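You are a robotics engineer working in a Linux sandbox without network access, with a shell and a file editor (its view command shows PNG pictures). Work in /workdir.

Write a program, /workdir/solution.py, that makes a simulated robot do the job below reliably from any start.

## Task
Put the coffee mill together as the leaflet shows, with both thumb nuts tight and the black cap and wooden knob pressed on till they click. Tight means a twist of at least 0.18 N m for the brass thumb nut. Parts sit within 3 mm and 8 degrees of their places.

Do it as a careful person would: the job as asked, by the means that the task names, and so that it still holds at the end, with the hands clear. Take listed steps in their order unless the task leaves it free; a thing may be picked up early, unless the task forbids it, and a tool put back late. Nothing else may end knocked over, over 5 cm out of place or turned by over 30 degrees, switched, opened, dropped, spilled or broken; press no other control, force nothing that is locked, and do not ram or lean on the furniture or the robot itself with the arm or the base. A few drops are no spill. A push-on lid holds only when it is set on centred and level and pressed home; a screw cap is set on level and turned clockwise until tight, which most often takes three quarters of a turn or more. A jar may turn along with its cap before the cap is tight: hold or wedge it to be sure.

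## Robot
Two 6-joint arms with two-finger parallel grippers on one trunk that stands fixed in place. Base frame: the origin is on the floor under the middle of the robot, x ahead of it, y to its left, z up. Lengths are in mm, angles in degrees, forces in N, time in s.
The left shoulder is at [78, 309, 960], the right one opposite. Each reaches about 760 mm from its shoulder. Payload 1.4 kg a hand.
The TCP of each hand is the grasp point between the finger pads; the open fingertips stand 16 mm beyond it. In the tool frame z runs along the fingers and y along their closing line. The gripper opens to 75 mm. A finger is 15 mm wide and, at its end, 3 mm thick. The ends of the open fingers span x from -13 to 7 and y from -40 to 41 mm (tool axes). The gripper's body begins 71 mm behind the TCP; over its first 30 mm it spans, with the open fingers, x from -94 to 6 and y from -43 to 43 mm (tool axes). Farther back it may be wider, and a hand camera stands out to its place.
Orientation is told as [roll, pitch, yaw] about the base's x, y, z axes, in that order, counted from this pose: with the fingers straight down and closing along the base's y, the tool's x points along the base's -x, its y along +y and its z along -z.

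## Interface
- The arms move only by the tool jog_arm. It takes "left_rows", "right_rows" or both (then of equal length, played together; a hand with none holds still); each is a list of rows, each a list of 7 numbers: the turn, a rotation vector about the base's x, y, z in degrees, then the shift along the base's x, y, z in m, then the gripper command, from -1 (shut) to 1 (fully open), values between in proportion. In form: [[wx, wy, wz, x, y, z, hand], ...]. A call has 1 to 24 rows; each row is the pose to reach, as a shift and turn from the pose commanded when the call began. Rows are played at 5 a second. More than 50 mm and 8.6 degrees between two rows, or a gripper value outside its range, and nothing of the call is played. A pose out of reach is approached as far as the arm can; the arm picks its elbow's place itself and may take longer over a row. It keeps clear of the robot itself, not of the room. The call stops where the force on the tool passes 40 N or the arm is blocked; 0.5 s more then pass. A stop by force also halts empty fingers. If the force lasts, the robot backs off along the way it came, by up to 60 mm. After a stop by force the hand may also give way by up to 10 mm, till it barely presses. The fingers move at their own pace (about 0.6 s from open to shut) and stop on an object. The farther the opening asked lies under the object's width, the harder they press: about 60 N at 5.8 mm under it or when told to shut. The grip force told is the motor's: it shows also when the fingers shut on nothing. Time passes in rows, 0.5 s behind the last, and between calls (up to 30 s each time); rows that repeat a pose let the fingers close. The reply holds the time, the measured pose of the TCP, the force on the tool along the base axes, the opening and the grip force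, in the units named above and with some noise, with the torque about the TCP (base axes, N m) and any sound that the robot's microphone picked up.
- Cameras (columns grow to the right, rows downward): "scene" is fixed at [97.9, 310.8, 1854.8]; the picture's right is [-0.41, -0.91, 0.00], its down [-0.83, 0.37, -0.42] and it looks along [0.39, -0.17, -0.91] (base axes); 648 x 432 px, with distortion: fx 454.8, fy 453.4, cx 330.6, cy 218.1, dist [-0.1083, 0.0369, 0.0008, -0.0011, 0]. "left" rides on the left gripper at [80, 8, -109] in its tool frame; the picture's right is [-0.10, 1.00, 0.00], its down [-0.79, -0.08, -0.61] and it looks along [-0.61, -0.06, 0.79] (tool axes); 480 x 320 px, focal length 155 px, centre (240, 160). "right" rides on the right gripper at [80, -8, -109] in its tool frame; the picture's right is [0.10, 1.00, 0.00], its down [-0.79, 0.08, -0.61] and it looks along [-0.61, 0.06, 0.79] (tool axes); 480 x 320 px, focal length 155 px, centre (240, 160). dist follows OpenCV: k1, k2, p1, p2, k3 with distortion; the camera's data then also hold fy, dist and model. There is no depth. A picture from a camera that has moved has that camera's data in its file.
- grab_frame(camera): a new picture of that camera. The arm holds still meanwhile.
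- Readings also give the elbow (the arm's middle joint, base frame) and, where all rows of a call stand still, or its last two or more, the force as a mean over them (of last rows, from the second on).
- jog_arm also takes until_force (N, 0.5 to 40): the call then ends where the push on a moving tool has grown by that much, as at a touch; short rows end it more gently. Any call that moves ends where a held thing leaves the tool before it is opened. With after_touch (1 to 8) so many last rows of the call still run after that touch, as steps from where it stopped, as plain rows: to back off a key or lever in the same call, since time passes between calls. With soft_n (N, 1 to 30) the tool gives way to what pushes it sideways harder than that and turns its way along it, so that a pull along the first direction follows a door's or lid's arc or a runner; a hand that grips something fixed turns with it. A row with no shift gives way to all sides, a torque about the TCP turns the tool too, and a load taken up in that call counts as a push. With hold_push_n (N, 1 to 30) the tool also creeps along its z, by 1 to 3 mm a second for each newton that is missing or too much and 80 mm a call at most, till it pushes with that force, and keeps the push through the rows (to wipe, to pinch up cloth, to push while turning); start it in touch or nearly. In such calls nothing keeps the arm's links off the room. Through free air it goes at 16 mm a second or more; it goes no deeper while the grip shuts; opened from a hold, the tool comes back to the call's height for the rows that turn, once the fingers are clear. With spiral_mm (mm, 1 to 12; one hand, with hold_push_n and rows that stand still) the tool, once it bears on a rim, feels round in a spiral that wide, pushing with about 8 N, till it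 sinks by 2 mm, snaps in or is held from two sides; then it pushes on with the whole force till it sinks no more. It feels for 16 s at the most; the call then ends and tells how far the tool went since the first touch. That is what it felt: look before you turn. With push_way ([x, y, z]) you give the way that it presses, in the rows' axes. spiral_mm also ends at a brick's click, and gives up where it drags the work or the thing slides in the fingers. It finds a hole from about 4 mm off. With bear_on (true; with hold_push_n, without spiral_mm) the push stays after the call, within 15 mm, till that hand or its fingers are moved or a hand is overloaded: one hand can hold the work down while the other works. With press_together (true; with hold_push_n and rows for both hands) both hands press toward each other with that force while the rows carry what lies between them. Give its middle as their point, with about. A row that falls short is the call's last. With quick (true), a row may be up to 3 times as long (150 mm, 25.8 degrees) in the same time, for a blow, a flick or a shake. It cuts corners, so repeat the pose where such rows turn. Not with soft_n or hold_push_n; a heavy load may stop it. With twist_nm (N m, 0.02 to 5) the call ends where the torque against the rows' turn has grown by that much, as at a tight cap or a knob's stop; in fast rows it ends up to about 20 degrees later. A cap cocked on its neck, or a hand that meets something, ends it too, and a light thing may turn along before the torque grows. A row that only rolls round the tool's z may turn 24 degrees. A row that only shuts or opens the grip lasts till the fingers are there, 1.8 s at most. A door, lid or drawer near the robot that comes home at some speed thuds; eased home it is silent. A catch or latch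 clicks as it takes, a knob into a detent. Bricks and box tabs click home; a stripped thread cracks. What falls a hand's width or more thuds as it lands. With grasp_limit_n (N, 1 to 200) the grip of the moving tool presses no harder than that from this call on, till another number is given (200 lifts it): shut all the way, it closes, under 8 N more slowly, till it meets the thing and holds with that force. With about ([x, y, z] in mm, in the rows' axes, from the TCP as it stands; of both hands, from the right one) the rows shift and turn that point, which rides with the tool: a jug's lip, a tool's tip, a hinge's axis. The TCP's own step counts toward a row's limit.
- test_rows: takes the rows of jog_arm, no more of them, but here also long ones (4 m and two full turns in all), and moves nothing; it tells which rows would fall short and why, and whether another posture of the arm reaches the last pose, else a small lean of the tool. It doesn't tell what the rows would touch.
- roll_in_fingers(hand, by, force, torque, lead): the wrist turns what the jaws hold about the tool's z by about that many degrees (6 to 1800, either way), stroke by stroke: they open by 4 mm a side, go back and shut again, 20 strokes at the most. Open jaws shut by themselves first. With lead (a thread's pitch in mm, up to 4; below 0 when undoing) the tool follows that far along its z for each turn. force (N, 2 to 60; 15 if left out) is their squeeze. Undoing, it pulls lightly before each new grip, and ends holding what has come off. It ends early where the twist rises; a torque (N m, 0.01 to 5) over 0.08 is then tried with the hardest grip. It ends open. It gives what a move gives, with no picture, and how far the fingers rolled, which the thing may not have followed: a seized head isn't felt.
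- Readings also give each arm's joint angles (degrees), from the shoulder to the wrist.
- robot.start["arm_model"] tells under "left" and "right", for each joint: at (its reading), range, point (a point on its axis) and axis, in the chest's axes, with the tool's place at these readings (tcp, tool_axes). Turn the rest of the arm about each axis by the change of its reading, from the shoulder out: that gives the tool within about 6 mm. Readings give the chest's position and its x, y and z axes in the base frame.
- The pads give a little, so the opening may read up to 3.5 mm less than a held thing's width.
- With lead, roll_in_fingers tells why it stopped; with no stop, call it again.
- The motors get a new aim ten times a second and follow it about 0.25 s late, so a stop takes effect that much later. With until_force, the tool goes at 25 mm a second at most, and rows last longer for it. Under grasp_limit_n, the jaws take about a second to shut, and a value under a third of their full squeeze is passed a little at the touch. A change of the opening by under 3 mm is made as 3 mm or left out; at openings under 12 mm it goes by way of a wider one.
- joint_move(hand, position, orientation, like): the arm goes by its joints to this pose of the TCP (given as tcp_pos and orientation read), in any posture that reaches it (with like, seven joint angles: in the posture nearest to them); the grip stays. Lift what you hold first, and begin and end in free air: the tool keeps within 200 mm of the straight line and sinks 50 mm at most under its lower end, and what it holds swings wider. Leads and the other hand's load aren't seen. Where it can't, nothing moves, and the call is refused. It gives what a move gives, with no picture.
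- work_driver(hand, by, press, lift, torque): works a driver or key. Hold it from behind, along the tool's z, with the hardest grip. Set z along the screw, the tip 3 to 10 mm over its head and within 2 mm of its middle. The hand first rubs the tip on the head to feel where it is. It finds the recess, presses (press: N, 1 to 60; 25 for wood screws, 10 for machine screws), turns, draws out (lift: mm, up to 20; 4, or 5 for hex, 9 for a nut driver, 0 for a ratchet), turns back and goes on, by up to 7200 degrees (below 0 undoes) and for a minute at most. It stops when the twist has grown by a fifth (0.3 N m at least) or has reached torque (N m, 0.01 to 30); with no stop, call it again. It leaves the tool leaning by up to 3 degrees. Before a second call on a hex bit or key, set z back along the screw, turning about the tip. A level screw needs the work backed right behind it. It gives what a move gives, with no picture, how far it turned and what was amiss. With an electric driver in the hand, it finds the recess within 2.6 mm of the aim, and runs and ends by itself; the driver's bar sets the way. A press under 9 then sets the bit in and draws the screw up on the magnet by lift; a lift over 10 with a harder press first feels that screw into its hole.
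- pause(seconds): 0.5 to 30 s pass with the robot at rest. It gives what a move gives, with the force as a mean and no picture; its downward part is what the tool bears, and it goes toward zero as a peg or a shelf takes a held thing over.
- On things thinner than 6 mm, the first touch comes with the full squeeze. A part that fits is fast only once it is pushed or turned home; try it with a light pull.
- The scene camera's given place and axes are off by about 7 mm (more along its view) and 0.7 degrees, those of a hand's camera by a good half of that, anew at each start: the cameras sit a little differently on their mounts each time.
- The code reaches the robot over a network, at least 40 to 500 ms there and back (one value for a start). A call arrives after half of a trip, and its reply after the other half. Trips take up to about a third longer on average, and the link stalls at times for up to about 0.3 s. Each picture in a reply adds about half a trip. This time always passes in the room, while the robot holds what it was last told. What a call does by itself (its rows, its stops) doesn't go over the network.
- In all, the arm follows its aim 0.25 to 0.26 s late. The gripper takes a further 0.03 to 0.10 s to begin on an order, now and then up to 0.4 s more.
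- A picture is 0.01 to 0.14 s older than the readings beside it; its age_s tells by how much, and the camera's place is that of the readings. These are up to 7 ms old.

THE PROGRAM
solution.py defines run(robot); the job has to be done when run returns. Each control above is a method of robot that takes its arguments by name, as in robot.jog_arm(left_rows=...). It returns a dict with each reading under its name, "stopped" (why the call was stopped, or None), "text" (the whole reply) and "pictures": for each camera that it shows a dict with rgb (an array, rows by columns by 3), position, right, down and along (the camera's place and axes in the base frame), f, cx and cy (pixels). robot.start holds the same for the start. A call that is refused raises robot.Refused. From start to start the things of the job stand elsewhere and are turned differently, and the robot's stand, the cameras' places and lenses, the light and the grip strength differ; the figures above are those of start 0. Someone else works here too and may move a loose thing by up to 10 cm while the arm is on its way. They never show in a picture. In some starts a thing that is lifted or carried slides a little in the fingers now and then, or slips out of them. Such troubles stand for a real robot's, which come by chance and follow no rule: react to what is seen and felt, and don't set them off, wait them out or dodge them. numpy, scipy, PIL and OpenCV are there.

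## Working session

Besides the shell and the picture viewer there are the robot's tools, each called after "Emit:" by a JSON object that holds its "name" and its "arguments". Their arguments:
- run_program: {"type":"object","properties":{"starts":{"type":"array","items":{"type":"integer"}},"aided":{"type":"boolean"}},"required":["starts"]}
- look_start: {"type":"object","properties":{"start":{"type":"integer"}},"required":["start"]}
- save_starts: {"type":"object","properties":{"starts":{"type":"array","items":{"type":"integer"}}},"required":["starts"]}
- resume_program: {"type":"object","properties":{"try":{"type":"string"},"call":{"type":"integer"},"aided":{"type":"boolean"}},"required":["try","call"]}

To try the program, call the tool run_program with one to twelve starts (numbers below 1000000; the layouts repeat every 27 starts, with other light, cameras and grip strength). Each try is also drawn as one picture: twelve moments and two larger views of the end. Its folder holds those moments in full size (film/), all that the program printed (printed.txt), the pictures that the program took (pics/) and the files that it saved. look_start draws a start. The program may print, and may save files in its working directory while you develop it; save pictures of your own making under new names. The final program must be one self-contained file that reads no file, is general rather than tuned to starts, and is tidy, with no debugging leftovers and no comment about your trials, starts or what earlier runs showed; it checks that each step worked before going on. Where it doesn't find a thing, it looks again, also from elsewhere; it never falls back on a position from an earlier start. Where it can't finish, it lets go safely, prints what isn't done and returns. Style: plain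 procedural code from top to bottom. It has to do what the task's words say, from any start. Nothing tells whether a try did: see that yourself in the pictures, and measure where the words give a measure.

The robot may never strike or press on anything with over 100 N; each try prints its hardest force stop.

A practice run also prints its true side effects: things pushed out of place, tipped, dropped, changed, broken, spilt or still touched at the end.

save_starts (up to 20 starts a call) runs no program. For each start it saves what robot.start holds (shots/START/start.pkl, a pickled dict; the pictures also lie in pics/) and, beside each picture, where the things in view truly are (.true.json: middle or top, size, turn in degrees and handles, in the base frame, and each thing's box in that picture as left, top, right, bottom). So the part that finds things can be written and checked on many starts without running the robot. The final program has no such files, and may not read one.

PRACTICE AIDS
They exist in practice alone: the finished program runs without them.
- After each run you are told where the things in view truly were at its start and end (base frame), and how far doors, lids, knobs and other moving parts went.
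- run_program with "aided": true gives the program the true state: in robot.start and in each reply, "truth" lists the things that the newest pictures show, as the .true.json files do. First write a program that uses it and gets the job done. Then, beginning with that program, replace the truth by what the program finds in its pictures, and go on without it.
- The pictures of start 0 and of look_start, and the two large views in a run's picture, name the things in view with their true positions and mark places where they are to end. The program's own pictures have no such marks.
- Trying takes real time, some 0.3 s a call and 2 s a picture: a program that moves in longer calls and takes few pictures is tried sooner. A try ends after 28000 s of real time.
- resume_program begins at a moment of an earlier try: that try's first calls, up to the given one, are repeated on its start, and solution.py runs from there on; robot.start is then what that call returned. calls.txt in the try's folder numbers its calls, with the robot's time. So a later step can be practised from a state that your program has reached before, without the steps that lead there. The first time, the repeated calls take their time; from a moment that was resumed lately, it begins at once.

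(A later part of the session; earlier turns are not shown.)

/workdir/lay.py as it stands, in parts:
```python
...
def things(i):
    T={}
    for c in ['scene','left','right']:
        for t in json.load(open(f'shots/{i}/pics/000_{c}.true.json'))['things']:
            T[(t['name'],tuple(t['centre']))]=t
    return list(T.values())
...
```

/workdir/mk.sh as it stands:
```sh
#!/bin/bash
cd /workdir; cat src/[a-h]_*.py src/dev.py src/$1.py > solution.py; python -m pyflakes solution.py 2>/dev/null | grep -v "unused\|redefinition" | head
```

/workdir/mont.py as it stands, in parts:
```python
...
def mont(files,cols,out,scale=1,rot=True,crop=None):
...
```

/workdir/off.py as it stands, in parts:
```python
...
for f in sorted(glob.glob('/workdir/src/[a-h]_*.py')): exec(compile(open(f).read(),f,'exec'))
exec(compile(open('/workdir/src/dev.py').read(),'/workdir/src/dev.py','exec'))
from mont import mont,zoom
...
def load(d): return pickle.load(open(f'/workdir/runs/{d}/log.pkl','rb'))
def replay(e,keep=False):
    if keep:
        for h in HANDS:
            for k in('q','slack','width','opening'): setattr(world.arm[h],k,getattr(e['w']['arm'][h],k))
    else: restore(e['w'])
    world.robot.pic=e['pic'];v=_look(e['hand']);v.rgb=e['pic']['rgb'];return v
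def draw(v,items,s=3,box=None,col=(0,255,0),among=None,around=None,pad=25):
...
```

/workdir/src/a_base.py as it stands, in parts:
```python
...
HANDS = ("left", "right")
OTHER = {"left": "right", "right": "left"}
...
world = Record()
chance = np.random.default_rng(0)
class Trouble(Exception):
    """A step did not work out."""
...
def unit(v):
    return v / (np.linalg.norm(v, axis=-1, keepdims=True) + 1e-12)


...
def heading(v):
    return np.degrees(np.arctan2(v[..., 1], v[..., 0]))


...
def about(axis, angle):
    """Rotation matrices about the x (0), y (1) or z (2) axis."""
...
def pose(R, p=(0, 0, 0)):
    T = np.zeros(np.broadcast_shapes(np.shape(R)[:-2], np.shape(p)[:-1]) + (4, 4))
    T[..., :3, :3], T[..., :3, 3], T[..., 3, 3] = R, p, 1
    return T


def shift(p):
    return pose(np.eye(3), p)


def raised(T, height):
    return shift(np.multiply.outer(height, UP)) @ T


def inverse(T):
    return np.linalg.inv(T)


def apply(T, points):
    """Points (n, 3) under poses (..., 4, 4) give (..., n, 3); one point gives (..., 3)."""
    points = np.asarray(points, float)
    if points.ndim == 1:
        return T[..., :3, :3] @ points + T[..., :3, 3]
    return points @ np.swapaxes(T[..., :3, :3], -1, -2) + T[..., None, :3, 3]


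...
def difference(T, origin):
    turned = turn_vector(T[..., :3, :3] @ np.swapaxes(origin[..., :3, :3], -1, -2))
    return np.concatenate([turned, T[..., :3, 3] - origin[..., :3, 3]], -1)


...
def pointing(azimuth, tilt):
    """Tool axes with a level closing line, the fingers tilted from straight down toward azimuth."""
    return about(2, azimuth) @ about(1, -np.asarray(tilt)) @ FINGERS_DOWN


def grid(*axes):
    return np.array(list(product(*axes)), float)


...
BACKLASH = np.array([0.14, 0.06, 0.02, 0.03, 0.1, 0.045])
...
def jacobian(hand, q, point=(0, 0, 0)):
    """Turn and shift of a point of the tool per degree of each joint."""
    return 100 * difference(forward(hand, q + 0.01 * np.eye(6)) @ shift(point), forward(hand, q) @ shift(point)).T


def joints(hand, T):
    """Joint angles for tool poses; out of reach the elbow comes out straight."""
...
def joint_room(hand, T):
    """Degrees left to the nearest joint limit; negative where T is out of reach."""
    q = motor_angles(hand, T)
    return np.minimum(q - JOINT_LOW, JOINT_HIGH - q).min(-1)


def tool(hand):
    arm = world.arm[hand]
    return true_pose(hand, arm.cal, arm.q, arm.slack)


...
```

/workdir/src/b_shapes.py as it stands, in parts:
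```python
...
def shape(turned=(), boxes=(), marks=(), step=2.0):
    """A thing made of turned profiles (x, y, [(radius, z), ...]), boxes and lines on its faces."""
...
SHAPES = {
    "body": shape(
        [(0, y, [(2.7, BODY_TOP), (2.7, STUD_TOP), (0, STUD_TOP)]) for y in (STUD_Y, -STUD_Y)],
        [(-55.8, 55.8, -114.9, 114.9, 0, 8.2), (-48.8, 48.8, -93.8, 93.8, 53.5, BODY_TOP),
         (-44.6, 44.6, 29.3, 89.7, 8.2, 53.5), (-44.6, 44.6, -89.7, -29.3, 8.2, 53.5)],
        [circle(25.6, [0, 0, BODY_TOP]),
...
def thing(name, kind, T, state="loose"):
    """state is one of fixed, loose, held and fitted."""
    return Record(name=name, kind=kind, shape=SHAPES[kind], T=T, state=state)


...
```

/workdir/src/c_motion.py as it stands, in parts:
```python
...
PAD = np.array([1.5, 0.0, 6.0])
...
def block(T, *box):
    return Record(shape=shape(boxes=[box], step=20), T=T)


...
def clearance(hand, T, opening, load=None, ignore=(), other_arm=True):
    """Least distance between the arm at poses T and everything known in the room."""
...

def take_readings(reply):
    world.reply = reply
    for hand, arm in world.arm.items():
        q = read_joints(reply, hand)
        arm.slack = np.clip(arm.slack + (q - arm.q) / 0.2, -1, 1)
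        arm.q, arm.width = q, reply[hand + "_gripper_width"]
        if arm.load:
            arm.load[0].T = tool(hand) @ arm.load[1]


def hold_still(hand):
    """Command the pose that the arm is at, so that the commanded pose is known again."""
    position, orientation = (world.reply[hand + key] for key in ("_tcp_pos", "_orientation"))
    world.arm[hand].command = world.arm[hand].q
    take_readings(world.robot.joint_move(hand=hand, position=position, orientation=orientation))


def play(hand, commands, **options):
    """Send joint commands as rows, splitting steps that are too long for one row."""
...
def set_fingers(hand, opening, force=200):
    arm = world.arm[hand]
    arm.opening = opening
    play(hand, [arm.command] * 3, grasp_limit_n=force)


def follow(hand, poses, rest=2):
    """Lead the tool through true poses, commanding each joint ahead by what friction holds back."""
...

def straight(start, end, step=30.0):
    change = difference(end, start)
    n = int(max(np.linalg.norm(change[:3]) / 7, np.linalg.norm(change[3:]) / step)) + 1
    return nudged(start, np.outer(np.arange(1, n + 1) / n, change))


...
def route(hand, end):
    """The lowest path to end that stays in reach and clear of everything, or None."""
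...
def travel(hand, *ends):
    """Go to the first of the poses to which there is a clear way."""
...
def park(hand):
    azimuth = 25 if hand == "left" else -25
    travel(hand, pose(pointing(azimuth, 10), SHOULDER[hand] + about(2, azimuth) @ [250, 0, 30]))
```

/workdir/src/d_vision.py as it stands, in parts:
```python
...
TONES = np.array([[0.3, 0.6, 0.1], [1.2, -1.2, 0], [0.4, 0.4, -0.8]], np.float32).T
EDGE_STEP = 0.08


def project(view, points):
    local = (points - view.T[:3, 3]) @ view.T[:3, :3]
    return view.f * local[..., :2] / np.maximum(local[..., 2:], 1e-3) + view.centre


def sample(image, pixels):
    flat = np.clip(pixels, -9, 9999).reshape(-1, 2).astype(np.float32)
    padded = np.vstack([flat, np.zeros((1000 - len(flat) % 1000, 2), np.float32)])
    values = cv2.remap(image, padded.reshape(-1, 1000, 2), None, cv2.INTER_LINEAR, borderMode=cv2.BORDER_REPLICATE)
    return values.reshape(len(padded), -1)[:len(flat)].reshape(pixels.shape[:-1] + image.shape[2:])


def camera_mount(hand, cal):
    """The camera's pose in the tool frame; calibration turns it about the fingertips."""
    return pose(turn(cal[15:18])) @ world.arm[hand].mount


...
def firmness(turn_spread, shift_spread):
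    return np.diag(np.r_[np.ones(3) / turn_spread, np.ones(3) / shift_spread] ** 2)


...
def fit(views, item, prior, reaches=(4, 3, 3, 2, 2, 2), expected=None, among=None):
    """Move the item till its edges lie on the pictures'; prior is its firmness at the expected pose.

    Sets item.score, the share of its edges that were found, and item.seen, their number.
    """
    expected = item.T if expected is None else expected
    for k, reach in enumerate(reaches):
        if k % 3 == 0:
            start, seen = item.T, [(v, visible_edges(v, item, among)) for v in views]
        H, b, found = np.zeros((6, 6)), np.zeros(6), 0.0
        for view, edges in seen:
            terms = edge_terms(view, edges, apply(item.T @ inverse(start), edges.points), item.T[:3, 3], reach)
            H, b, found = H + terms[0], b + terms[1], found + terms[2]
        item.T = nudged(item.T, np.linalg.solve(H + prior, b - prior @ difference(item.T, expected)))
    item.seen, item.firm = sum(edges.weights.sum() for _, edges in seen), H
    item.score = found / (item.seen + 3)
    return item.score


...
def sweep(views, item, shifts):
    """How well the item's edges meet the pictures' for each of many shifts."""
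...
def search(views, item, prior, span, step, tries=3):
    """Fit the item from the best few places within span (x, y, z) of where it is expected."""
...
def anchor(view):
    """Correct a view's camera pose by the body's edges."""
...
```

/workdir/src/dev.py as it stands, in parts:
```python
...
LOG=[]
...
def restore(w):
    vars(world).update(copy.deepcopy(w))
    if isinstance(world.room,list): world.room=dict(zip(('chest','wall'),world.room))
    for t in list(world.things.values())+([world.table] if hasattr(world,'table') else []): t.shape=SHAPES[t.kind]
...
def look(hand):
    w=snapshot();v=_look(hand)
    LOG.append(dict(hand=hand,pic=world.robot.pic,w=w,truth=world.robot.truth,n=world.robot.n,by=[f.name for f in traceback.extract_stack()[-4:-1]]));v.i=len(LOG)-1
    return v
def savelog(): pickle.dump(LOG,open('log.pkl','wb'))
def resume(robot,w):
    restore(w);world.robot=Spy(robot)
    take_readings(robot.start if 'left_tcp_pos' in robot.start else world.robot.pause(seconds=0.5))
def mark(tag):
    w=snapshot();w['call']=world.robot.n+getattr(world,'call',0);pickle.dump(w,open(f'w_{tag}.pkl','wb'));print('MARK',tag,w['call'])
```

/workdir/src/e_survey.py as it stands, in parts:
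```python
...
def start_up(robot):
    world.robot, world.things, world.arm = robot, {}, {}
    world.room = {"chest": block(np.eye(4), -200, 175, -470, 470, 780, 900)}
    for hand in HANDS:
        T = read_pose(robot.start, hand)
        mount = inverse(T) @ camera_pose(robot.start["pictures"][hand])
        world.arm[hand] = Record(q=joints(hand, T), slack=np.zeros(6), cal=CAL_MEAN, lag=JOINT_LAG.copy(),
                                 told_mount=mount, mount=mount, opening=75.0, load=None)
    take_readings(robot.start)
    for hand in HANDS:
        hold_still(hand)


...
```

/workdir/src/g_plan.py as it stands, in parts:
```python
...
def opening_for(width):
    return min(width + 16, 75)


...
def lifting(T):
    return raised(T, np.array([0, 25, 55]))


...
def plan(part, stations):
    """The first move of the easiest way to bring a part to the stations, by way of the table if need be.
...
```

```bash
cd /workdir && python - <<'E'
s=open('/workdir/src/c_motion.py').read()
s=s.replace('''def straight(''','''def pulse(hand, change, point=PAD, turn_weight=0.7):
    """Turn and shift the tool a little about one of its points; short pulses avoid the joints' stick-slip."""
    arm, weights = world.arm[hand], np.repeat([turn_weight, 1], 3)
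    J = weights[:, None] * jacobian(hand, arm.q, point) * grid(*[(0, 1)] * 6)[1:, None]
    steps = np.linalg.pinv(J, 1e-2) @ (weights * change)
    miss = (((J @ steps[..., None])[..., 0] - weights * change) ** 2).sum(1) + ((J * PULSE_SCATTER) ** 2).sum((1, 2))
    step = np.clip(steps[miss.argmin()], -1, 1).round(3)
    way, link = np.sign(step), arm.q - BACKLASH * arm.slack
    side = (way > 0).astype(int), np.arange(6)
    rest = np.where(way == 0, arm.q, link + 2 * BACKLASH * way) + arm.lag.mean(0)
    play(hand, [rest + way * arm.pulse[side] + step / PULSE_GAIN, rest + np.clip(step, -0.3, 0.3)])
    made = arm.q - BACKLASH * arm.slack - link
    print("      pulse", change, step, made)
    arm.pulse[side] += np.clip(0.4 * way * (step - made) / PULSE_GAIN, -0.25, 0.15) + 0.1 * (way * made < 0.02 * way ** 2)
    arm.pulse = np.clip(arm.pulse, 0.5 * PULSE_FLOOR, 1.6 * PULSE_FLOOR)


def settle(hand, T, tolerance=0.8):
    """Bring the pads to rest at T."""
    for _ in range(8):
        miss = difference(T @ shift(PAD), tool(hand) @ shift(PAD))
        if np.abs(miss).max() < tolerance:
            break
        pulse(hand, miss)


def straight(''')
s=s.replace('''def take_readings''','''# A pulse moves a joint by the gain times what it has beyond the floor, give or take the scatter.
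PULSE_FLOOR = np.array([0.35, 1.75, 1.15, 1.1, 0.65, 0.7])
PULSE_GAIN = np.array([0.25, 0.6, 0.5, 0.4, 0.3, 0.3])
PULSE_SCATTER = np.array([0.05, 0.07, 0.07, 0.07, 0.07, 0.1])


def take_readings''').replace('''0.6]])


# A pulse''','''0.6]])

# A pulse''')
open('/workdir/src/c_motion.py','w').write(s)
s=open('/workdir/src/e_survey.py').read()
s=s.replace("told_mount=mount, mount=mount, opening=75.0, load=None)","pulse=np.tile(PULSE_FLOOR, (2, 1)), told_mount=mount, mount=mount,\n                                 opening=75.0, load=None)")
open('/workdir/src/e_survey.py','w').write(s)
s=open('/workdir/src/dev.py').read()
s=s.replace("    if isinstance(world.room,list)","    for a in world.arm.values(): a.pulse=getattr(a,'pulse',np.tile(PULSE_FLOOR,(2,1)))\n    if isinstance(world.room,list)")
s=s.replace("    take_readings(robot.start if","    world.drawer_lane=block(world.things['body'].T,-165,-50,-42,42,0,60)\n    take_readings(robot.start if")
open('/workdir/src/dev.py','w').write(s)
E
cat > src/h_handle.py <<'E'
# ---------------------------------------------------------------- taking and watching

def recheck(hand, part, span):
    """Correct a loose part's place by a picture from close by."""
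    seen = Record(**vars(part))
    prior = firmness(np.array([0.1, 0.1, 5]), np.array([span, span, 0.7]))
    search([look(hand)], seen, prior, (span, span, 0), 1.5)
    print("   recheck", seen.score, seen.seen, difference(seen.T, part.T))
    if seen.score < 0.25:
        raise Trouble(f"the {part.name} is no longer where it was")
    part.T = seen.T


def in_tool_axes(hand, prior):
    R = np.kron(np.eye(2), tool(hand)[:3, :3])
    return R @ prior @ R.T


def pick(part, move):
    hand, arm = move.hand, world.arm[move.hand]
    arm.opening = opening_for(move.width)
    travel(hand, raised(part.T @ move.grasp, 40))
    recheck(hand, part, 9)
    follow(hand, straight(tool(hand), raised(part.T @ move.grasp, 2), 8))
    recheck(hand, part, 3)
    settle(hand, part.T @ move.grasp)
    print("   settled", difference(tool(hand), part.T @ move.grasp))
    held = inverse(tool(hand)) @ part.T
    set_fingers(hand, 0)
    print("   width", arm.width, world.reply[hand + "_gripper_force"])
    if abs(arm.width + 1 - move.width) > 3.5:
        raise Trouble(f"the fingers missed the {part.name}")
    held[1, 3] = inverse(move.grasp)[1, 3]
    part.state, arm.load = "held", (part, held)
    follow(hand, straight(tool(hand), raised(tool(hand), 40), 10))
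    search([look(hand)], part, in_tool_axes(hand, firmness(np.array([2, 4, 2]), np.array([1.5, 0.5, 1.5]))), (3, 3, 3), 1.5)
    print("   in hand", part.score, part.seen, difference(inverse(tool(hand)) @ part.T, held))
    arm.load = (part, inverse(tool(hand)) @ part.T)


def watch(holder, point, descent):
    """Bring the other hand's camera to where it sees the point across the holder's line of sight."""
    hand, n = OTHER[holder], 4000
    view, mount = look(hand), camera_mount(hand, world.arm[hand].cal)
    azimuth, elevation, distance, skew, tilt, roll = chance.uniform(
        (-180, 12, 100, -45, 0, -40), (180, 45, 300, 45, 75, 40), (n, 6)).T
    rays = (about(2, azimuth) @ about(1, elevation))[:, :, 0]
    T = pose(pointing(azimuth + skew, tilt) @ about(2, roll), point - distance[:, None] * rays) @ shift(-mount[:3, 3])
    local = apply(inverse(T @ mount), point + grid(*[(-22, 22)] * 3))
    own_ray = unit(point - apply(tool(holder), world.arm[holder].mount[:3, 3]))
    across = np.abs(np.sin(np.radians(azimuth - heading(own_ray))))
    merit = (0.2 + across) / np.sqrt(distance * np.abs(local[..., 2].mean(1)))
    free = ~sample(view.mask, project(Record(**{**vars(view), "T": np.eye(4)}), local)).any(1)
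    merit *= free * (joint_room(hand, T) > 5)
    for k in np.argsort(-merit)[:np.count_nonzero(merit)]:
        eye = point - distance[k] * rays[k]
        if clearance(hand, raised(T[k], np.linspace(-15, descent, 4)), 75).min() > 15:
            path = route(hand, T[k])
            if path is not None:
                print("   watch", azimuth[k], heading(own_ray), elevation[k], distance[k], skew[k], tilt[k])
                return follow(hand, path, rest=3)


def measure(hand, part):
    """Find where the held part is over the body, from both hands' pictures."""
    arm = world.arm[hand]
    own, side = anchor(look(hand)), anchor(look(OTHER[hand]))
    T = own.T @ inverse(camera_mount(hand, arm.cal))
    part.T = T @ arm.load[1]
    fit([own, side], part, in_tool_axes(hand, firmness(np.array([1, 3, 1]), np.array([1.5, 0.5, 1.5]))))
    print("   measure", round(part.score, 2), difference(inverse(T) @ part.T, arm.load[1]), difference(T, tool(hand)))
    arm.load = (part, inverse(T) @ part.T)
    LOG[-1]["items"] = LOG[-2]["items"] = [copy.copy(part)]; LOG[-1]["T"], LOG[-2]["T"] = side.T, own.T
    return part.T


E
cat > src/ex4.py <<'E'
def run(robot):
    resume(robot,pickle.load(open('/workdir/v/w_0.pkl','rb')));world.call=60
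    for h in HANDS: hold_still(h)
    B=world.things['body'].T
    try:
        p=world.things['ring'];m=plan(p,B@shift(np.array([[0,0,71],[0,0,100]])))
        h=m.hand;arm=world.arm[h];print(h,joints(h,p.T@m.grasp),joints(h,m.goal@m.grasp))
        pick(p,m)
        G=raised(m.goal,6+3)
        travel(h,raised(G,15)@inverse(arm.load[1]))
        watch(h,G[:3,3],25)
        measure(h,p)
        follow(h,straight(tool(h),raised(G,2)@inverse(arm.load[1]),6))
        for k in range(8):
            T=measure(h,p);d=difference(G,T);print(k,d)
            if np.linalg.norm(d[3:5])<0.3 and abs(d[5])<1.5: break
            d[2]=0;pulse(h,d,arm.load[1][:3,3])
        mark('above')
    finally:
        savelog()
E
./mk.sh ex4
```

```text
(no output)
```

Emit:
{"name": "resume_program", "arguments": {"try": "010_start0", "call": 60, "aided": true}}

```text
start 0: the program ran to its end; ended at 209 s after 43 calls; force stops 0; side effects: mill ring is still touched; picture: runs/017_start0/film.png
truly, at the start (base frame, mm): grounds drawer middle [523.0, -332.0, 761.0], turned -16.0 degrees; ring burr middle [524.0, 345.0, 749.0], turned 86.0 degrees; burr spindle middle [683.0, 69.0, 806.0], turned -53.0 degrees; bean hopper middle [420.0, -49.0, 763.0], turned -48.0 degrees; brass bush middle [432.0, 346.0, 749.0], turned 161.0 degrees; hopper lid middle [545.0, 497.0, 752.0], turned 77.0 degrees; grind dial middle [452.0, 112.0, 749.0], turned 45.0 degrees; mill crank middle [567.0, -209.0, 755.0], turned -157.0 degrees; brass thumb nut middle [659.0, -200.0, 749.0], turned 104.0 degrees; brass thumb nut middle [539.0, -133.0, 749.0], turned 80.0 degrees; black spindle cap middle [477.0, 217.0, 750.0], turned -174.0 degrees; wooden crank knob middle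 [426.0, -208.0, 754.0], turned 67.0 degrees; leaflet middle [679.0, 456.0, 888.0], turned -93.0 degrees
truly, at the end (base frame, mm): grounds drawer middle [523.0, -332.0, 761.0], turned -16.0 degrees; ring burr middle [580.0, 102.0, 824.0], turned 57.0 degrees; burr spindle middle [683.0, 69.0, 806.0], turned -53.0 degrees; bean hopper middle [420.0, -49.0, 763.0], turned -48.0 degrees; brass bush middle [432.0, 346.0, 749.0], turned 161.0 degrees; hopper lid middle [545.0, 497.0, 752.0], turned 77.0 degrees; mill crank middle [567.0, -209.0, 755.0], turned -157.0 degrees; brass thumb nut middle [659.0, -200.0, 749.0], turned 104.0 degrees; brass thumb nut middle [539.0, -133.0, 749.0], turned 80.0 degrees; black spindle cap middle [477.0, 217.0, 750.0], turned -174.0 degrees; wooden crank knob middle [426.0, -208.0, 754.0], turned 67.0 degrees; leaflet middle [679.0, 456.0, 888.0], turned -93.0 degrees
 0.    0.23  0.  ] [-0.03 -0.15 -0.   -0.02  0.29 -0.02]
   settled [ 0.5   0.14  0.25  0.06 -0.17 -0.19]
   width 48.2 60.4
   in hand 0.5816395736967415 83.46012427700958 [ 0.43  0.18 -0.48 -0.14 -0.17 -0.45]
   watch 57.15296880819835 -21.0843051168066 19.723726348177795 207.3470528198634 -34.04923712540724 53.84089096121924
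   measure 0.19 [-0.27  5.03  0.37  1.46  0.11  0.58] [ 0.04  0.02 -0.35 -0.08 -1.56  0.17]
   measure 0.28 [-0.62  2.11  0.89  0.19 -0.03 -0.01] [ 0.   -0.04 -0.18  0.87 -0.06 -0.38]
0 [-1.81 -2.32  0.5   2.95 -0.77 -2.2 ]
      pulse [-1.81 -2.32  0.    2.95 -0.77 -2.2 ] [ 0.34  0.29  1.   -1.   -0.75  0.52] [ 0.47  0.1   0.96 -1.92 -1.54  0.97]
   measure 0.3 [-0.35  0.37  0.5   0.03 -0.   -0.15] [-0.13 -0.06  0.05  1.73  2.11  0.3 ]
1 [-0.48 -2.22  0.5   2.21 -1.31 -1.57]
      pulse [-0.48 -2.22  0.    2.21 -1.31 -1.57] [ 0.    0.3   1.   -1.   -0.12  0.  ] [ 0.03  0.05  0.96 -1.75 -0.24  0.  ]
   measure 0.32 [-0.43  0.83  0.64  0.    0.02 -0.01] [-0.06 -0.09  0.08  1.77  2.21  0.28]
2 [-1.18 -2.04  0.66  2.22 -1.03 -0.23]
      pulse [-1.18 -2.04  0.    2.22 -1.03 -0.23] [ 0.   -0.    1.   -1.    0.    0.22] [ 0.04 -0.04  0.95 -1.68  0.01  0.08]
   measure 0.36 [ 0.03 -0.75 -0.04  0.08  0.02  0.03] [-0.03 -0.06  0.06  1.76  1.78 -0.06]
3 [-0.58 -0.68  0.57  2.15 -0.94  0.81]
      pulse [-0.58 -0.68  0.    2.15 -0.94  0.81] [ 0.    0.23  0.   -0.9   0.    0.16] [ 0.07  0.27  0.03 -0.34 -0.03  0.01]
   measure 0.47 [ 0.15 -0.66 -0.21 -0.01  0.05 -0.18] [-0.02 -0.02  0.03  1.54  1.29 -0.52]
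4 [-0.07 -0.15  0.54  1.97 -0.9   2.69]
      pulse [-0.07 -0.15  0.    1.97 -0.9   2.69] [ 0.   -0.    0.   -0.73  0.    0.12] [-0.   -0.01 -0.03  0.03  0.01  0.13]
   measure 0.47 [ 0.05 -0.09 -0.07  0.04  0.08 -0.12] [-0.02 -0.02  0.05  1.43  1.3  -0.69]
5 [ 0.15 -0.14  0.44  2.14 -0.87  2.65]
      pulse [ 0.15 -0.14  0.    2.14 -0.87  2.65] [ 0.    0.    0.   -0.74  0.    0.  ] [ 0.06  0.    0.02 -0.03 -0.02 -0.02]
   measure 0.48 [-0.01  0.02  0.02  0.01  0.01 -0.  ] [-0.03 -0.01  0.01  1.28  0.77 -0.6 ]
6 [ 0.12 -0.15  0.44  2.15 -0.88  2.65]
      pulse [ 0.12 -0.15  0.    2.15 -0.88  2.65] [ 0.    0.    0.   -0.75  0.    0.  ] [-0.02 -0.   -0.01  0.03  0.01  0.01]
   measure 0.48 [-0.01  0.01  0.02 -0.03  0.01  0.08] [-0.03 -0.03  0.01  1.35  0.88 -0.61]
7 [ 0.1  -0.15  0.45  2.06 -0.85  2.67]
      pulse [ 0.1  -0.15  0.    2.06 -0.85  2.67] [ 0.    0.    0.   -0.74  0.    0.  ] [-0.    0.    0.01 -0.06 -0.    0.  ]
MARK above 103
```

```bash
cd /workdir && head -12 runs/017_start0/printed.txt; cat >> off.py <<'E'
def show(d,ks,s=4,pad=45,cols=4,extra=('body',),raw=False):
    L=load(d) if isinstance(d,str) else d;ims=[]
    for k in ks:
        e=L[k];v=replay(e);v.T=e.get('T',v.T)
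        it=e.get('items') or [t for t in world.things.values() if t.state=='held']
        c=apply(it[0].T,it[0].shape.middle*[1,1,.3]) if it else tool(e['hand'])[:3,3]
        for t in it: world.things[t.name]=t
        m=draw(v,[] if raw else it+[t for t in world.things.values() if t.name in extra or t.state=='fitted'],s,around=c,pad=pad)[::-1,::-1].copy()
        cv2.putText(m,f"{k} n{e['n']} {e['by'][-1]}",(3,14),0,.5,(0,255,255));ims.append(m)
    mont(ims,cols,'/workdir/v/a.png',rot=False)
E
python -c "
exec(open('off.py').read());show('017_start0',[1,2,4,5,6,7,-2,-1])"
```

```text
left [  6.56  35.73 127.84 -31.54   1.92   1.72] [-19.92  38.15  99.31  -5.46  -0.7   -0.63]
   recheck 0.5569246110304295 133.48964355635783 [-0.    0.01  0.01  0.28 -1.51  0.44]
   recheck 0.5939778460223303 102.47691414936097 [ 0.    0.02  0.   -0.5  -0.57 -0.28]
      pulse [ 0.02 -0.57  0.16  1.89 -2.37  0.24] [-0.44  0.25 -0.   -0.76  0.45  0.4 ] [-0.63  0.49 -0.01 -0.72  0.6   0.6 ]
      pulse [ 0.03 -0.3  -0.06  0.58  1.12  1.85] [ 0.   -0.23  0.    0.    0.34  0.  ] [ 0.01 -0.05 -0.02  0.02  0.24 -0.01]
      pulse [-0.14 -0.27 -0.24  0.45  0.33  1.43] [ 0.   -0.18  0.    0.    0.   -0.22] [-0.09 -0.02  0.02  0.    0.04 -0.15]
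      pulse [-0.28 -0.29 -0.08  0.46  0.82  1.39] [ 0.   -0.18  0.    0.    0.23  0.  ] [-0.03 -0.15 -0.   -0.02  0.29 -0.02]
   settled [ 0.5   0.14  0.25  0.06 -0.17 -0.19]
   width 48.2 60.4
   in hand 0.5816395736967415 83.46012427700958 [ 0.43  0.18 -0.48 -0.14 -0.17 -0.45]
   watch 57.15296880819835 -21.0843051168066 19.723726348177795 207.3470528198634 -34.04923712540724 53.84089096121924
   measure 0.19 [-0.27  5.03  0.37  1.46  0.11  0.58] [ 0.04  0.02 -0.35 -0.08 -1.56  0.17]
```

View /workdir/v/a.png

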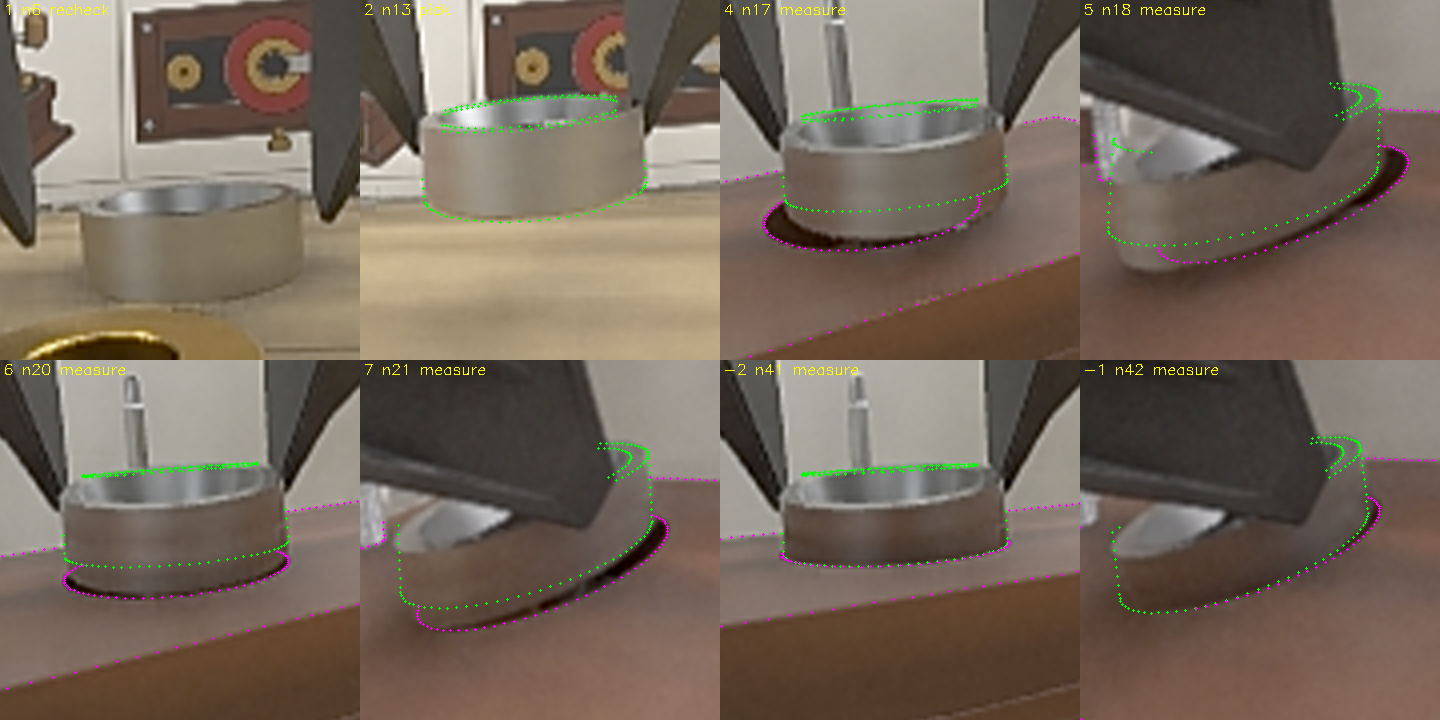

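```bash
cd /workdir && python - <<'E'
s=open('/workdir/src/h_handle.py').read()
a=s.index('def in_tool_axes');b=s.index('def pick')
s=s[:a]+'''def find_in_hand(views, hand, wide):
    """Fit the held part to the views, of which the holder's comes first; wide allows for a large slip."""
    arm = world.arm[hand]
    part, T = arm.load[0], views[0].T @ inverse(camera_mount(hand, arm.cal))
    axes = np.kron(np.eye(2), T[:3, :3])
    prior = axes @ firmness(np.array([1, 3, 1]), np.array([1.5, 0.5, 1.5])) @ axes.T
    guesses = []
    for pitch in range(-35, 36, 5) if wide else ():
        guess = thing(part.name, part.kind, T @ pose(about(1, pitch), PAD) @ shift(-PAD) @ arm.load[1])
        shifts = grid(np.arange(-9, 10, 1.5), [0], np.arange(-9, 10, 1.5)) @ T[:3, :3].T
        scores = sweep(views, guess, shifts)
        guess.T, guess.score = shift(shifts[scores.argmax()]) @ guess.T, scores.max()
        guesses.append(guess)
    guesses = [thing(part.name, part.kind, T @ arm.load[1])] + sorted(guesses, key=lambda g: -g.score)[:3]
    best = max(guesses, key=lambda g: fit(views, g, prior) + 0.02 * (g is guesses[0]))
    print("   in hand %.2f %.2f %d" % (guesses[0].score, best.score, best.seen), difference(inverse(T) @ best.T, arm.load[1]), "arm", difference(T, tool(hand))[3:])
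    part.T, part.score, arm.load = best.T, best.score, (part, inverse(T) @ best.T)
    for v in views: LOG[v.i]["items"], LOG[v.i]["T"] = [copy.copy(part)], v.T


'''+s[b:]
a=s.index('    search([look(hand)], part, in_tool');b=s.index('def watch')
s=s[:a]+'''    find_in_hand([look(hand)], hand, True)


'''+s[b:]
a=s.index('def measure')
s=s[:a]+'''def measure(hand, wide=True):
    """Find where the held part is over the body, from both hands' pictures."""
    find_in_hand([anchor(look(hand)), anchor(look(OTHER[hand]))], hand, wide)
    return world.arm[hand].load[0].T


'''
open('/workdir/src/h_handle.py','w').write(s)
s=open('/workdir/src/c_motion.py').read()
s=s.replace('    print("      pulse", change, step, made)\n','    PULSES.append((hand, step, made, arm.pulse[side], arm.q))\n')
open('/workdir/src/c_motion.py','w').write(s)
s=open('/workdir/src/dev.py').read()
s=s.replace("LOG=[]","LOG=[];PULSES=[]").replace("def savelog(): ","def savelog(): pickle.dump(PULSES,open('pulses.pkl','wb'));")
open('/workdir/src/dev.py','w').write(s)
E
cat > src/ex4.py <<'E'
def run(robot):
    resume(robot,pickle.load(open('/workdir/v/w_0.pkl','rb')));world.call=60
    for h in HANDS: hold_still(h)
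    B=world.things['body'].T
    try:
      for n in ('ring','crank','hopper'):
        p=world.things[n];T0=p.T;m=plan(p,lifting(T0))
        h=m.hand;arm=world.arm[h];print(n,h,joints(h,p.T@m.grasp))
        pick(p,m)
        for k in range(2):
            world.robot.pause(seconds=10);find_in_hand([look(h)],h,True)
        T=tool(h)
        for k in range(3):
            follow(h,np.concatenate([straight(T,shift([0,0,100])@T),straight(shift([0,0,100])@T,T)]));find_in_hand([look(h)],h,True)
        G=T0@inverse(arm.load[1]);follow(h,straight(tool(h),G,8));set_fingers(h,opening_for(m.width));arm.load=None;p.state='loose';p.T=T0
        follow(h,straight(G,raised(G,50)));park(h)
    finally:
        savelog()
E
./mk.sh ex4
```

```text
(no output)
```

Emit:
{"name": "resume_program", "arguments": {"try": "010_start0", "call": 60, "aided": true}}

```text
start 0: the program crashed; ended at 292 s after 55 calls; force stops 0; side effects: none; picture: runs/018_start0/film.png
truly, at the start (base frame, mm): grounds drawer middle [523.0, -332.0, 761.0], turned -16.0 degrees; ring burr middle [524.0, 345.0, 749.0], turned 86.0 degrees; burr spindle middle [683.0, 69.0, 806.0], turned -53.0 degrees; bean hopper middle [420.0, -49.0, 763.0], turned -48.0 degrees; brass bush middle [432.0, 346.0, 749.0], turned 161.0 degrees; hopper lid middle [545.0, 497.0, 752.0], turned 77.0 degrees; grind dial middle [452.0, 112.0, 749.0], turned 45.0 degrees; mill crank middle [567.0, -209.0, 755.0], turned -157.0 degrees; brass thumb nut middle [659.0, -200.0, 749.0], turned 104.0 degrees; brass thumb nut middle [539.0, -133.0, 749.0], turned 80.0 degrees; black spindle cap middle [477.0, 217.0, 750.0], turned -174.0 degrees; wooden crank knob middle [426.0, -208.0, 754.0],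 turned 67.0 degrees; leaflet middle [679.0, 456.0, 888.0], turned -93.0 degrees
truly, at the end (base frame, mm): grounds drawer middle [523.0, -332.0, 761.0], turned -16.0 degrees; ring burr middle [522.0, 345.0, 749.0], turned 86.0 degrees; burr spindle middle [683.0, 69.0, 806.0], turned -53.0 degrees; bean hopper middle [436.0, 23.0, 763.0], turned -47.0 degrees; brass bush middle [432.0, 346.0, 749.0], turned 161.0 degrees; hopper lid middle [545.0, 497.0, 752.0], turned 77.0 degrees; grind dial middle [452.0, 112.0, 749.0], turned 45.0 degrees; mill crank middle [560.0, -219.0, 755.0], turned -139.0 degrees; brass thumb nut middle [659.0, -200.0, 749.0], turned 104.0 degrees; brass thumb nut middle [539.0, -133.0, 749.0], turned 80.0 degrees; black spindle cap middle [477.0, 217.0, 750.0], turned -174.0 degrees; wooden crank knob middle [426.0, -208.0, 754.0], turned 67.0 degrees
ring left [ 7.18 52.59 77.62 39.81  0.35  1.93]
   recheck 0.6282236573567797 134.10121046785778 [-0.    0.02 -0.09 -0.44 -1.57 -0.84]
   recheck 0.595266831710976 153.53644676210726 [-0.    0.02 -0.01  0.69 -0.07 -0.49]
   settled [-0.11 -0.15  0.12  0.75  0.24  0.36]
   width 48.4 60.5
   in hand 0.55 0.55 130 [-0.14 -0.1   0.03 -0.61  0.09 -0.07] arm [-0.02  0.1   0.55]
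   in hand 0.55 0.55 130 [-0.04 -0.01  0.01 -0.01  0.03  0.01] arm [-0.01  0.1   0.56]
   in hand 0.55 0.55 130 [-0.02 -0.01  0.   -0.01  0.    0.02] arm [-0.01  0.1   0.56]
   in hand 0.55 0.55 130 [-0.08  0.06  0.02  0.01  0.02  0.03] arm [0.28 0.01 0.48]
   in hand 0.55 0.55 130 [-0.01  0.07  0.    0.09  0.01 -0.11] arm [0.3  0.02 0.58]
   in hand 0.54 0.54 130 [-0.03  0.02  0.01  0.05  0.03 -0.07] arm [0.8  0.15 0.61]
crank right [12.39 60.51 65.08 26.43  0.85  1.56]
   recheck 0.6002383337282989 136.62020561395934 [-0.   -0.01 -0.47  4.31 -2.29 -1.21]
   recheck 0.4918795961466982 191.27408013827232 [-0.02  0.02  0.16  3.02  3.53 -1.38]
   settled [-0.48 -0.08  0.12 -0.5   0.15  0.27]
   width 22.0 60.0
   in hand 0.13 0.25 75 [ -0.24  35.53   0.02  -0.17  -0.15 -12.  ] arm [-0.    0.35 -0.06]
   in hand 0.28 0.28 76 [-0.32  0.11 -0.08  0.33 -0.06 -0.24] arm [0.1  0.35 0.05]
   in hand 0.28 0.28 78 [-0.19 -0.11 -0.01  0.21  0.04 -0.41] arm [0.11 0.35 0.06]
   in hand 0.26 0.26 79 [-0.35  0.16  0.4   0.11  0.05  0.15] arm [1.11 0.72 0.02]
   in hand 0.26 0.26 79 [-0.22  0.13  0.13 -0.15  0.04  0.35] arm [0.42 0.4  0.12]
   in hand 0.27 0.27 79 [-0.04  0.02  0.28 -0.29  0.06  0.59] arm [ 0.04  0.26 -0.22]
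hopper left [-48.5   48.64  78.8   32.58   0.51   1.41]
   recheck 0.12405339857362911 343.87005556105004 [ 0.01 -0.01  0.41  8.03 -2.83 -0.14]
Traceback (most recent call last):
  File "solution.py", line 1345, in run
    pick(p,m)
    ~~~~^^^^^
  File "solution.py", line 1257, in pick
    recheck(hand, part, 9)
    ~~~~~~~^^^^^^^^^^^^^^^
  File "solution.py", line 1229, in recheck
    raise Trouble(f"the {part.name} is no longer where it was")
<run_path>.Trouble: the hopper is no longer where it was
```

```bash
cd /workdir && cat > t3.py <<'E'
exec(open('off.py').read())
L=load('018_start0')
L[8]['items']=[L[9]['w']['things']['crank'],L[8]['w']['things']['crank']]
L[9]['items']=[L[9]['w']['things']['crank']]
for k in(8,9):
    for t in L[k]['items']: t.shape=SHAPES['crank']
show(L,[8,9,10,11],s=3,pad=100,cols=2)
E
python t3.py; cut -c1-150 runs/017_start0/calls.txt | sed -n 70,80p
```

```text
70 174.5 s jog_arm
71 176.1 s jog_arm
72 178.3 s jog_arm
73 178.7 s grab_frame
74 183.1 s jog_arm
75 183.4 s grab_frame
76 188.7 s jog_arm
77 189.0 s grab_frame
78 189.5 s grab_frame
79 191.4 s jog_arm
80 191.7 s grab_frame
```

View /workdir/v/a.png

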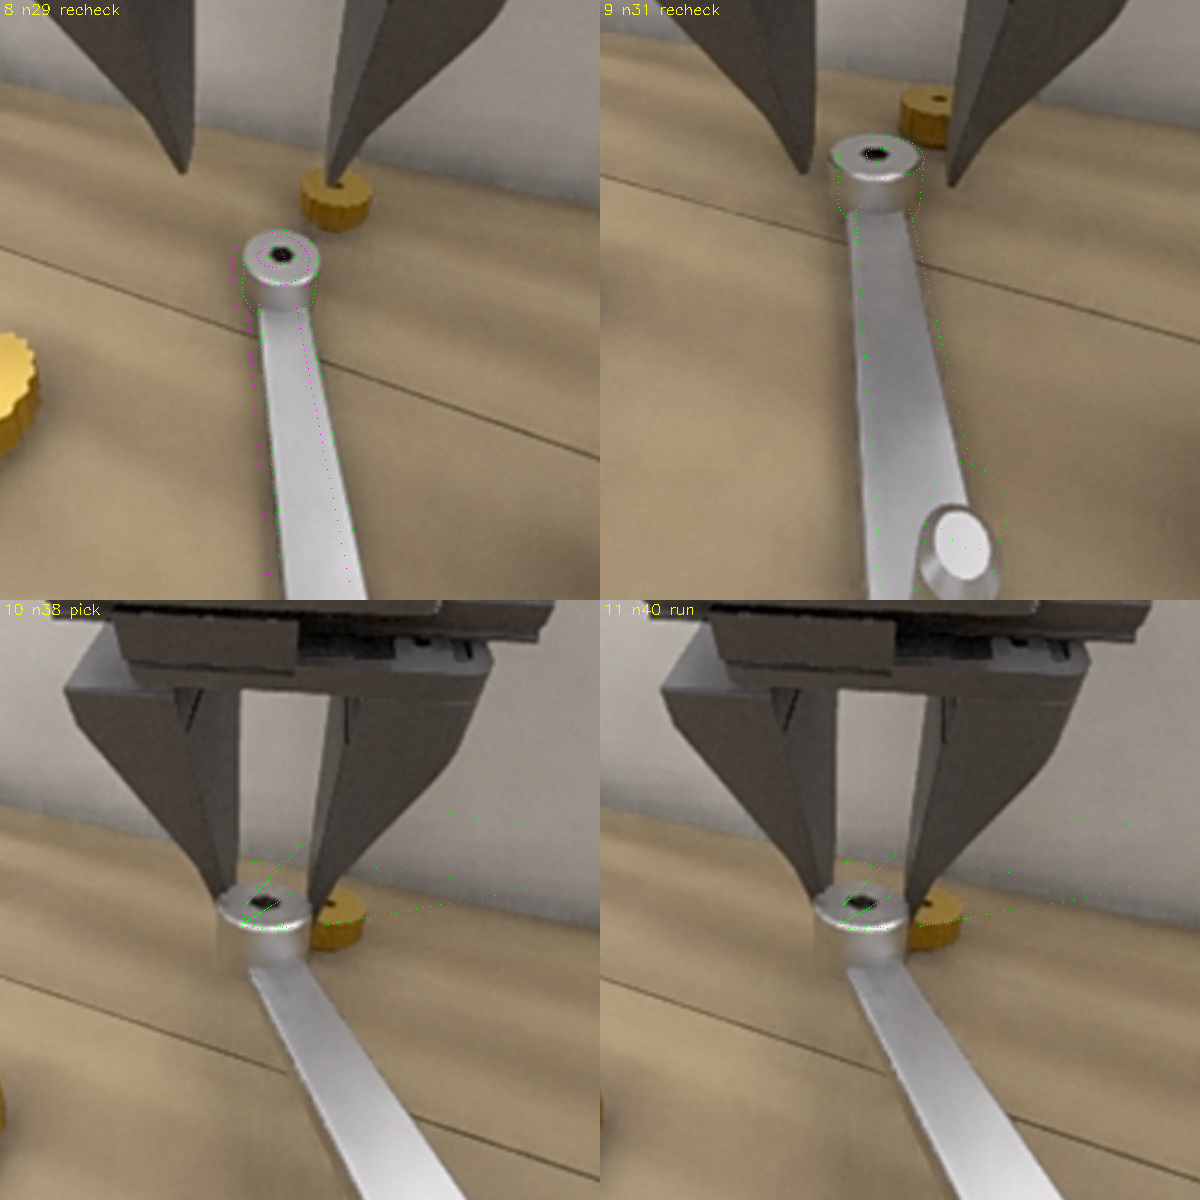

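```bash
cd /workdir && python - <<'E'
s=open('/workdir/src/d_vision.py').read()
s=s.replace('''            H, b, found = H + terms[0], b + terms[1], found + terms[2]
''','''            ray = np.r_[0, 0, 0, item.T[:3, 3] - view.T[:3, 3]] * (0 if item.kind == "body" else SIZE_DOUBT)
            trust = inverse(np.eye(6) + terms[0] @ np.outer(ray, ray))
            H, b, found = H + trust @ terms[0], b + trust @ terms[1], found + terms[2]
''').replace("EDGE_STEP = 0.08\n","EDGE_STEP = 0.08\nSIZE_DOUBT = 0.04  # Rounded, mirroring edges make a part's size in a picture a poor guide to its distance.\n")
open('/workdir/src/d_vision.py','w').write(s)
s=open('/workdir/src/c_motion.py').read()
s=s.replace("+ step / PULSE_GAIN, rest","+ np.tanh(2 * step) / 2 / PULSE_GAIN + step * np.abs(step) / 2, rest")
open('/workdir/src/c_motion.py','w').write(s)
s=open('/workdir/src/dev.py').read()
s+='''def begin(robot,f):
    w=pickle.load(open('/workdir/'+f,'rb'));resume(robot,w);world.call=w.get('call',60)
    if 'call' not in w:
        for h in HANDS: hold_still(h)
def said(h): r=world.reply;print('  ',r[h+'_wrist_force'],r[h+'_wrist_torque'],r['stopped'],[l for l in r['text'].split('\\n') if not l.startswith(('left_','right_','chest','t:'))])
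'''
open('/workdir/src/dev.py','w').write(s)
E
cat > src/ex4.py <<'E'
def run(robot):
    begin(robot,'v/w_0.pkl')
    B=world.things['body'].T
    try:
        p=world.things['ring'];m=plan(p,B@shift(np.array([[0,0,71],[0,0,100]])))
        h=m.hand;arm=world.arm[h];print(h,joints(h,p.T@m.grasp),joints(h,m.goal@m.grasp))
        pick(p,m)
        G=raised(m.goal,6+4)
        travel(h,raised(G,25)@inverse(arm.load[1]))
        watch(h,G[:3,3],25)
        measure(h)
        follow(h,straight(tool(h),raised(G,2)@inverse(arm.load[1]),6))
        for k in range(8):
            T=measure(h,False);d=difference(G,T);print(k,d)
            if np.linalg.norm(d[3:5])<0.3 and abs(d[5])<1.5: break
            d[2]=0;pulse(h,d,arm.load[1][:3,3])
        mark('above')
    finally:
        savelog()
E
./mk.sh ex4
```

```text
(no output)
```

Emit:
{"name": "resume_program", "arguments": {"try": "010_start0", "call": 60, "aided": true}}

```text
start 0: the program ran to its end; ended at 206 s after 40 calls; force stops 0; side effects: mill ring is still touched; picture: runs/019_start0/film.png
truly, at the start (base frame, mm): grounds drawer middle [523.0, -332.0, 761.0], turned -16.0 degrees; ring burr middle [524.0, 345.0, 749.0], turned 86.0 degrees; burr spindle middle [683.0, 69.0, 806.0], turned -53.0 degrees; bean hopper middle [420.0, -49.0, 763.0], turned -48.0 degrees; brass bush middle [432.0, 346.0, 749.0], turned 161.0 degrees; hopper lid middle [545.0, 497.0, 752.0], turned 77.0 degrees; grind dial middle [452.0, 112.0, 749.0], turned 45.0 degrees; mill crank middle [567.0, -209.0, 755.0], turned -157.0 degrees; brass thumb nut middle [659.0, -200.0, 749.0], turned 104.0 degrees; brass thumb nut middle [539.0, -133.0, 749.0], turned 80.0 degrees; black spindle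 cap middle [477.0, 217.0, 750.0], turned -174.0 degrees; wooden crank knob middle [426.0, -208.0, 754.0], turned 67.0 degrees; leaflet middle [679.0, 456.0, 888.0], turned -93.0 degrees
truly, at the end (base frame, mm): grounds drawer middle [523.0, -332.0, 761.0], turned -16.0 degrees; ring burr middle [578.0, 103.0, 828.0], turned 57.0 degrees; burr spindle middle [683.0, 69.0, 806.0], turned -53.0 degrees; bean hopper middle [420.0, -49.0, 763.0], turned -48.0 degrees; brass bush middle [432.0, 346.0, 749.0], turned 161.0 degrees; hopper lid middle [545.0, 497.0, 752.0], turned 77.0 degrees; mill crank middle [567.0, -209.0, 755.0], turned -157.0 degrees; brass thumb nut middle [659.0, -200.0, 749.0], turned 104.0 degrees; brass thumb nut middle [539.0, -133.0, 749.0], turned 80.0 degrees; black spindle cap middle [477.0, 217.0, 750.0], turned -174.0 degrees; wooden crank knob middle [426.0, -208.0, 754.0], turned 67.0 degrees; leaflet middle [679.0, 456.0, 888.0], turned -93.0 degrees
left [  6.56  35.73 127.84 -31.54   1.92   1.72] [-19.92  38.15  99.31  -5.46  -0.7   -0.63]
   recheck 0.5145973180879295 132.62283930827607 [-0.    0.02  0.01  1.33 -1.41  0.03]
   recheck 0.6097227251151208 102.1906006622045 [ 0.    0.02  0.   -0.69 -0.48 -0.13]
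   settled [-0.27  0.16 -0.25  0.01 -0.64  0.78]
   width 48.2 60.0
   in hand 0.57 0.57 83 [ 0.29 -0.36 -0.32 -0.37 -0.   -0.22] arm [-0.42 -0.23  0.68]
   watch 73.51515639754376 -22.302738922247222 12.894193112028107 187.90861427469193 -7.34095051171429 70.08094955294466
   in hand 0.22 0.46 158 [-0.04 -4.04  0.05  2.53 -0.02  3.59] arm [-0.02 -1.18  0.26]
   in hand 0.46 0.46 143 [-0.18  0.9   0.17  0.15 -0.04  0.54] arm [0.7  0.29 0.41]
0 [-1.01 -1.86  0.24  4.23 -2.44  4.22]
   in hand 0.47 0.47 145 [-0.01 -0.06  0.01  0.02 -0.05 -0.08] arm [ 0.87  0.82 -0.45]
1 [-0.83 -1.87  0.07  4.43 -2.12  4.18]
   in hand 0.47 0.47 149 [-0.02  0.24  0.02  0.11  0.09  0.08] arm [ 0.8   0.73 -0.41]
2 [-0.67 -2.1  -0.27  4.39 -1.67  4.11]
   in hand 0.48 0.48 148 [ 0.02 -0.01 -0.02  0.06  0.07 -0.03] arm [1.02 0.63 0.08]
3 [-0.51 -1.75 -0.3   4.51 -1.77  4.19]
   in hand 0.47 0.47 147 [-0.01  0.08  0.01 -0.03 -0.02  0.04] arm [0.84 0.95 0.19]
4 [-0.56 -1.8  -0.32  4.44 -1.68  4.17]
   in hand 0.49 0.49 151 [-0.04 -0.04  0.03 -0.02 -0.05  0.01] arm [ 0.65  1.09 -0.01]
5 [-0.53 -1.59 -0.26  3.84 -1.49  3.89]
   in hand 0.51 0.51 154 [-0.07 -0.05  0.07 -0.24 -0.12  0.36] arm [0.9  0.77 0.22]
6 [-0.53 -1.38 -0.25  2.91 -1.06  3.66]
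   in hand 0.49 0.49 152 [-0.02  0.05  0.02  0.06  0.03  0.  ] arm [0.49 0.72 0.01]
7 [-0.59 -1.45 -0.23  3.09 -1.14  3.79]
MARK above 100
```

```bash
cd /workdir && python -c "
exec(open('off.py').read())
for p in pickle.load(open('runs/019_start0/pulses.pkl','rb')): print(*p[1:4])
show('019_start0',[2,4,5,6,7,-2,-1])"
```

```text
[-0.25  0.    0.   -0.48  0.    0.2 ] [-0.31 -0.09 -0.02 -0.38 -0.08  0.25] [0.35 1.75 1.15 1.1  0.65 0.7 ]
[ 0.   -0.13  0.   -1.   -0.17  0.19] [-0.05 -0.09 -0.06  0.13 -0.07  0.19] [0.25 1.75 1.15 1.19 0.65 0.64]
[ 0.   -0.12 -0.   -1.    0.    0.28] [ 0.    0.01 -0.04 -0.01  0.01  0.41] [0.25 1.78 1.15 1.44 0.79 0.65]
[ 0.   -0.63  1.   -1.    0.    0.  ] [-0.   -0.19  0.65 -0.76  0.02  0.02] [0.25 1.96 1.15 1.69 0.79 0.7 ]
[ 0.   -0.12  0.   -1.    0.    0.  ] [-0.03  0.04  0.   -0.11 -0.    0.  ] [0.25 2.11 1.15 1.76 0.79 0.7 ]
[ 0.   -0.12  0.   -1.    0.    0.  ] [ 0.    0.   -0.   -0.21  0.   -0.02] [0.25 2.32 1.15 1.76 0.79 0.7 ]
[ 0.   -0.14  0.   -0.99  0.    0.  ] [ 0.03  0.    0.01 -0.07  0.    0.  ] [0.25 2.5  1.15 1.76 0.79 0.7 ]
[ 0.  -0.2  0.  -0.7  0.   0. ] [ 0.02 -0.01  0.04 -0.12 -0.01 -0.01] [0.25 2.69 1.15 1.76 0.79 0.7 ]
[ 0.   -0.19  0.   -0.75  0.    0.  ] [-0.01  0.   -0.03 -0.12 -0.    0.01] [0.25 2.8  1.15 1.76 0.79 0.7 ]
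```

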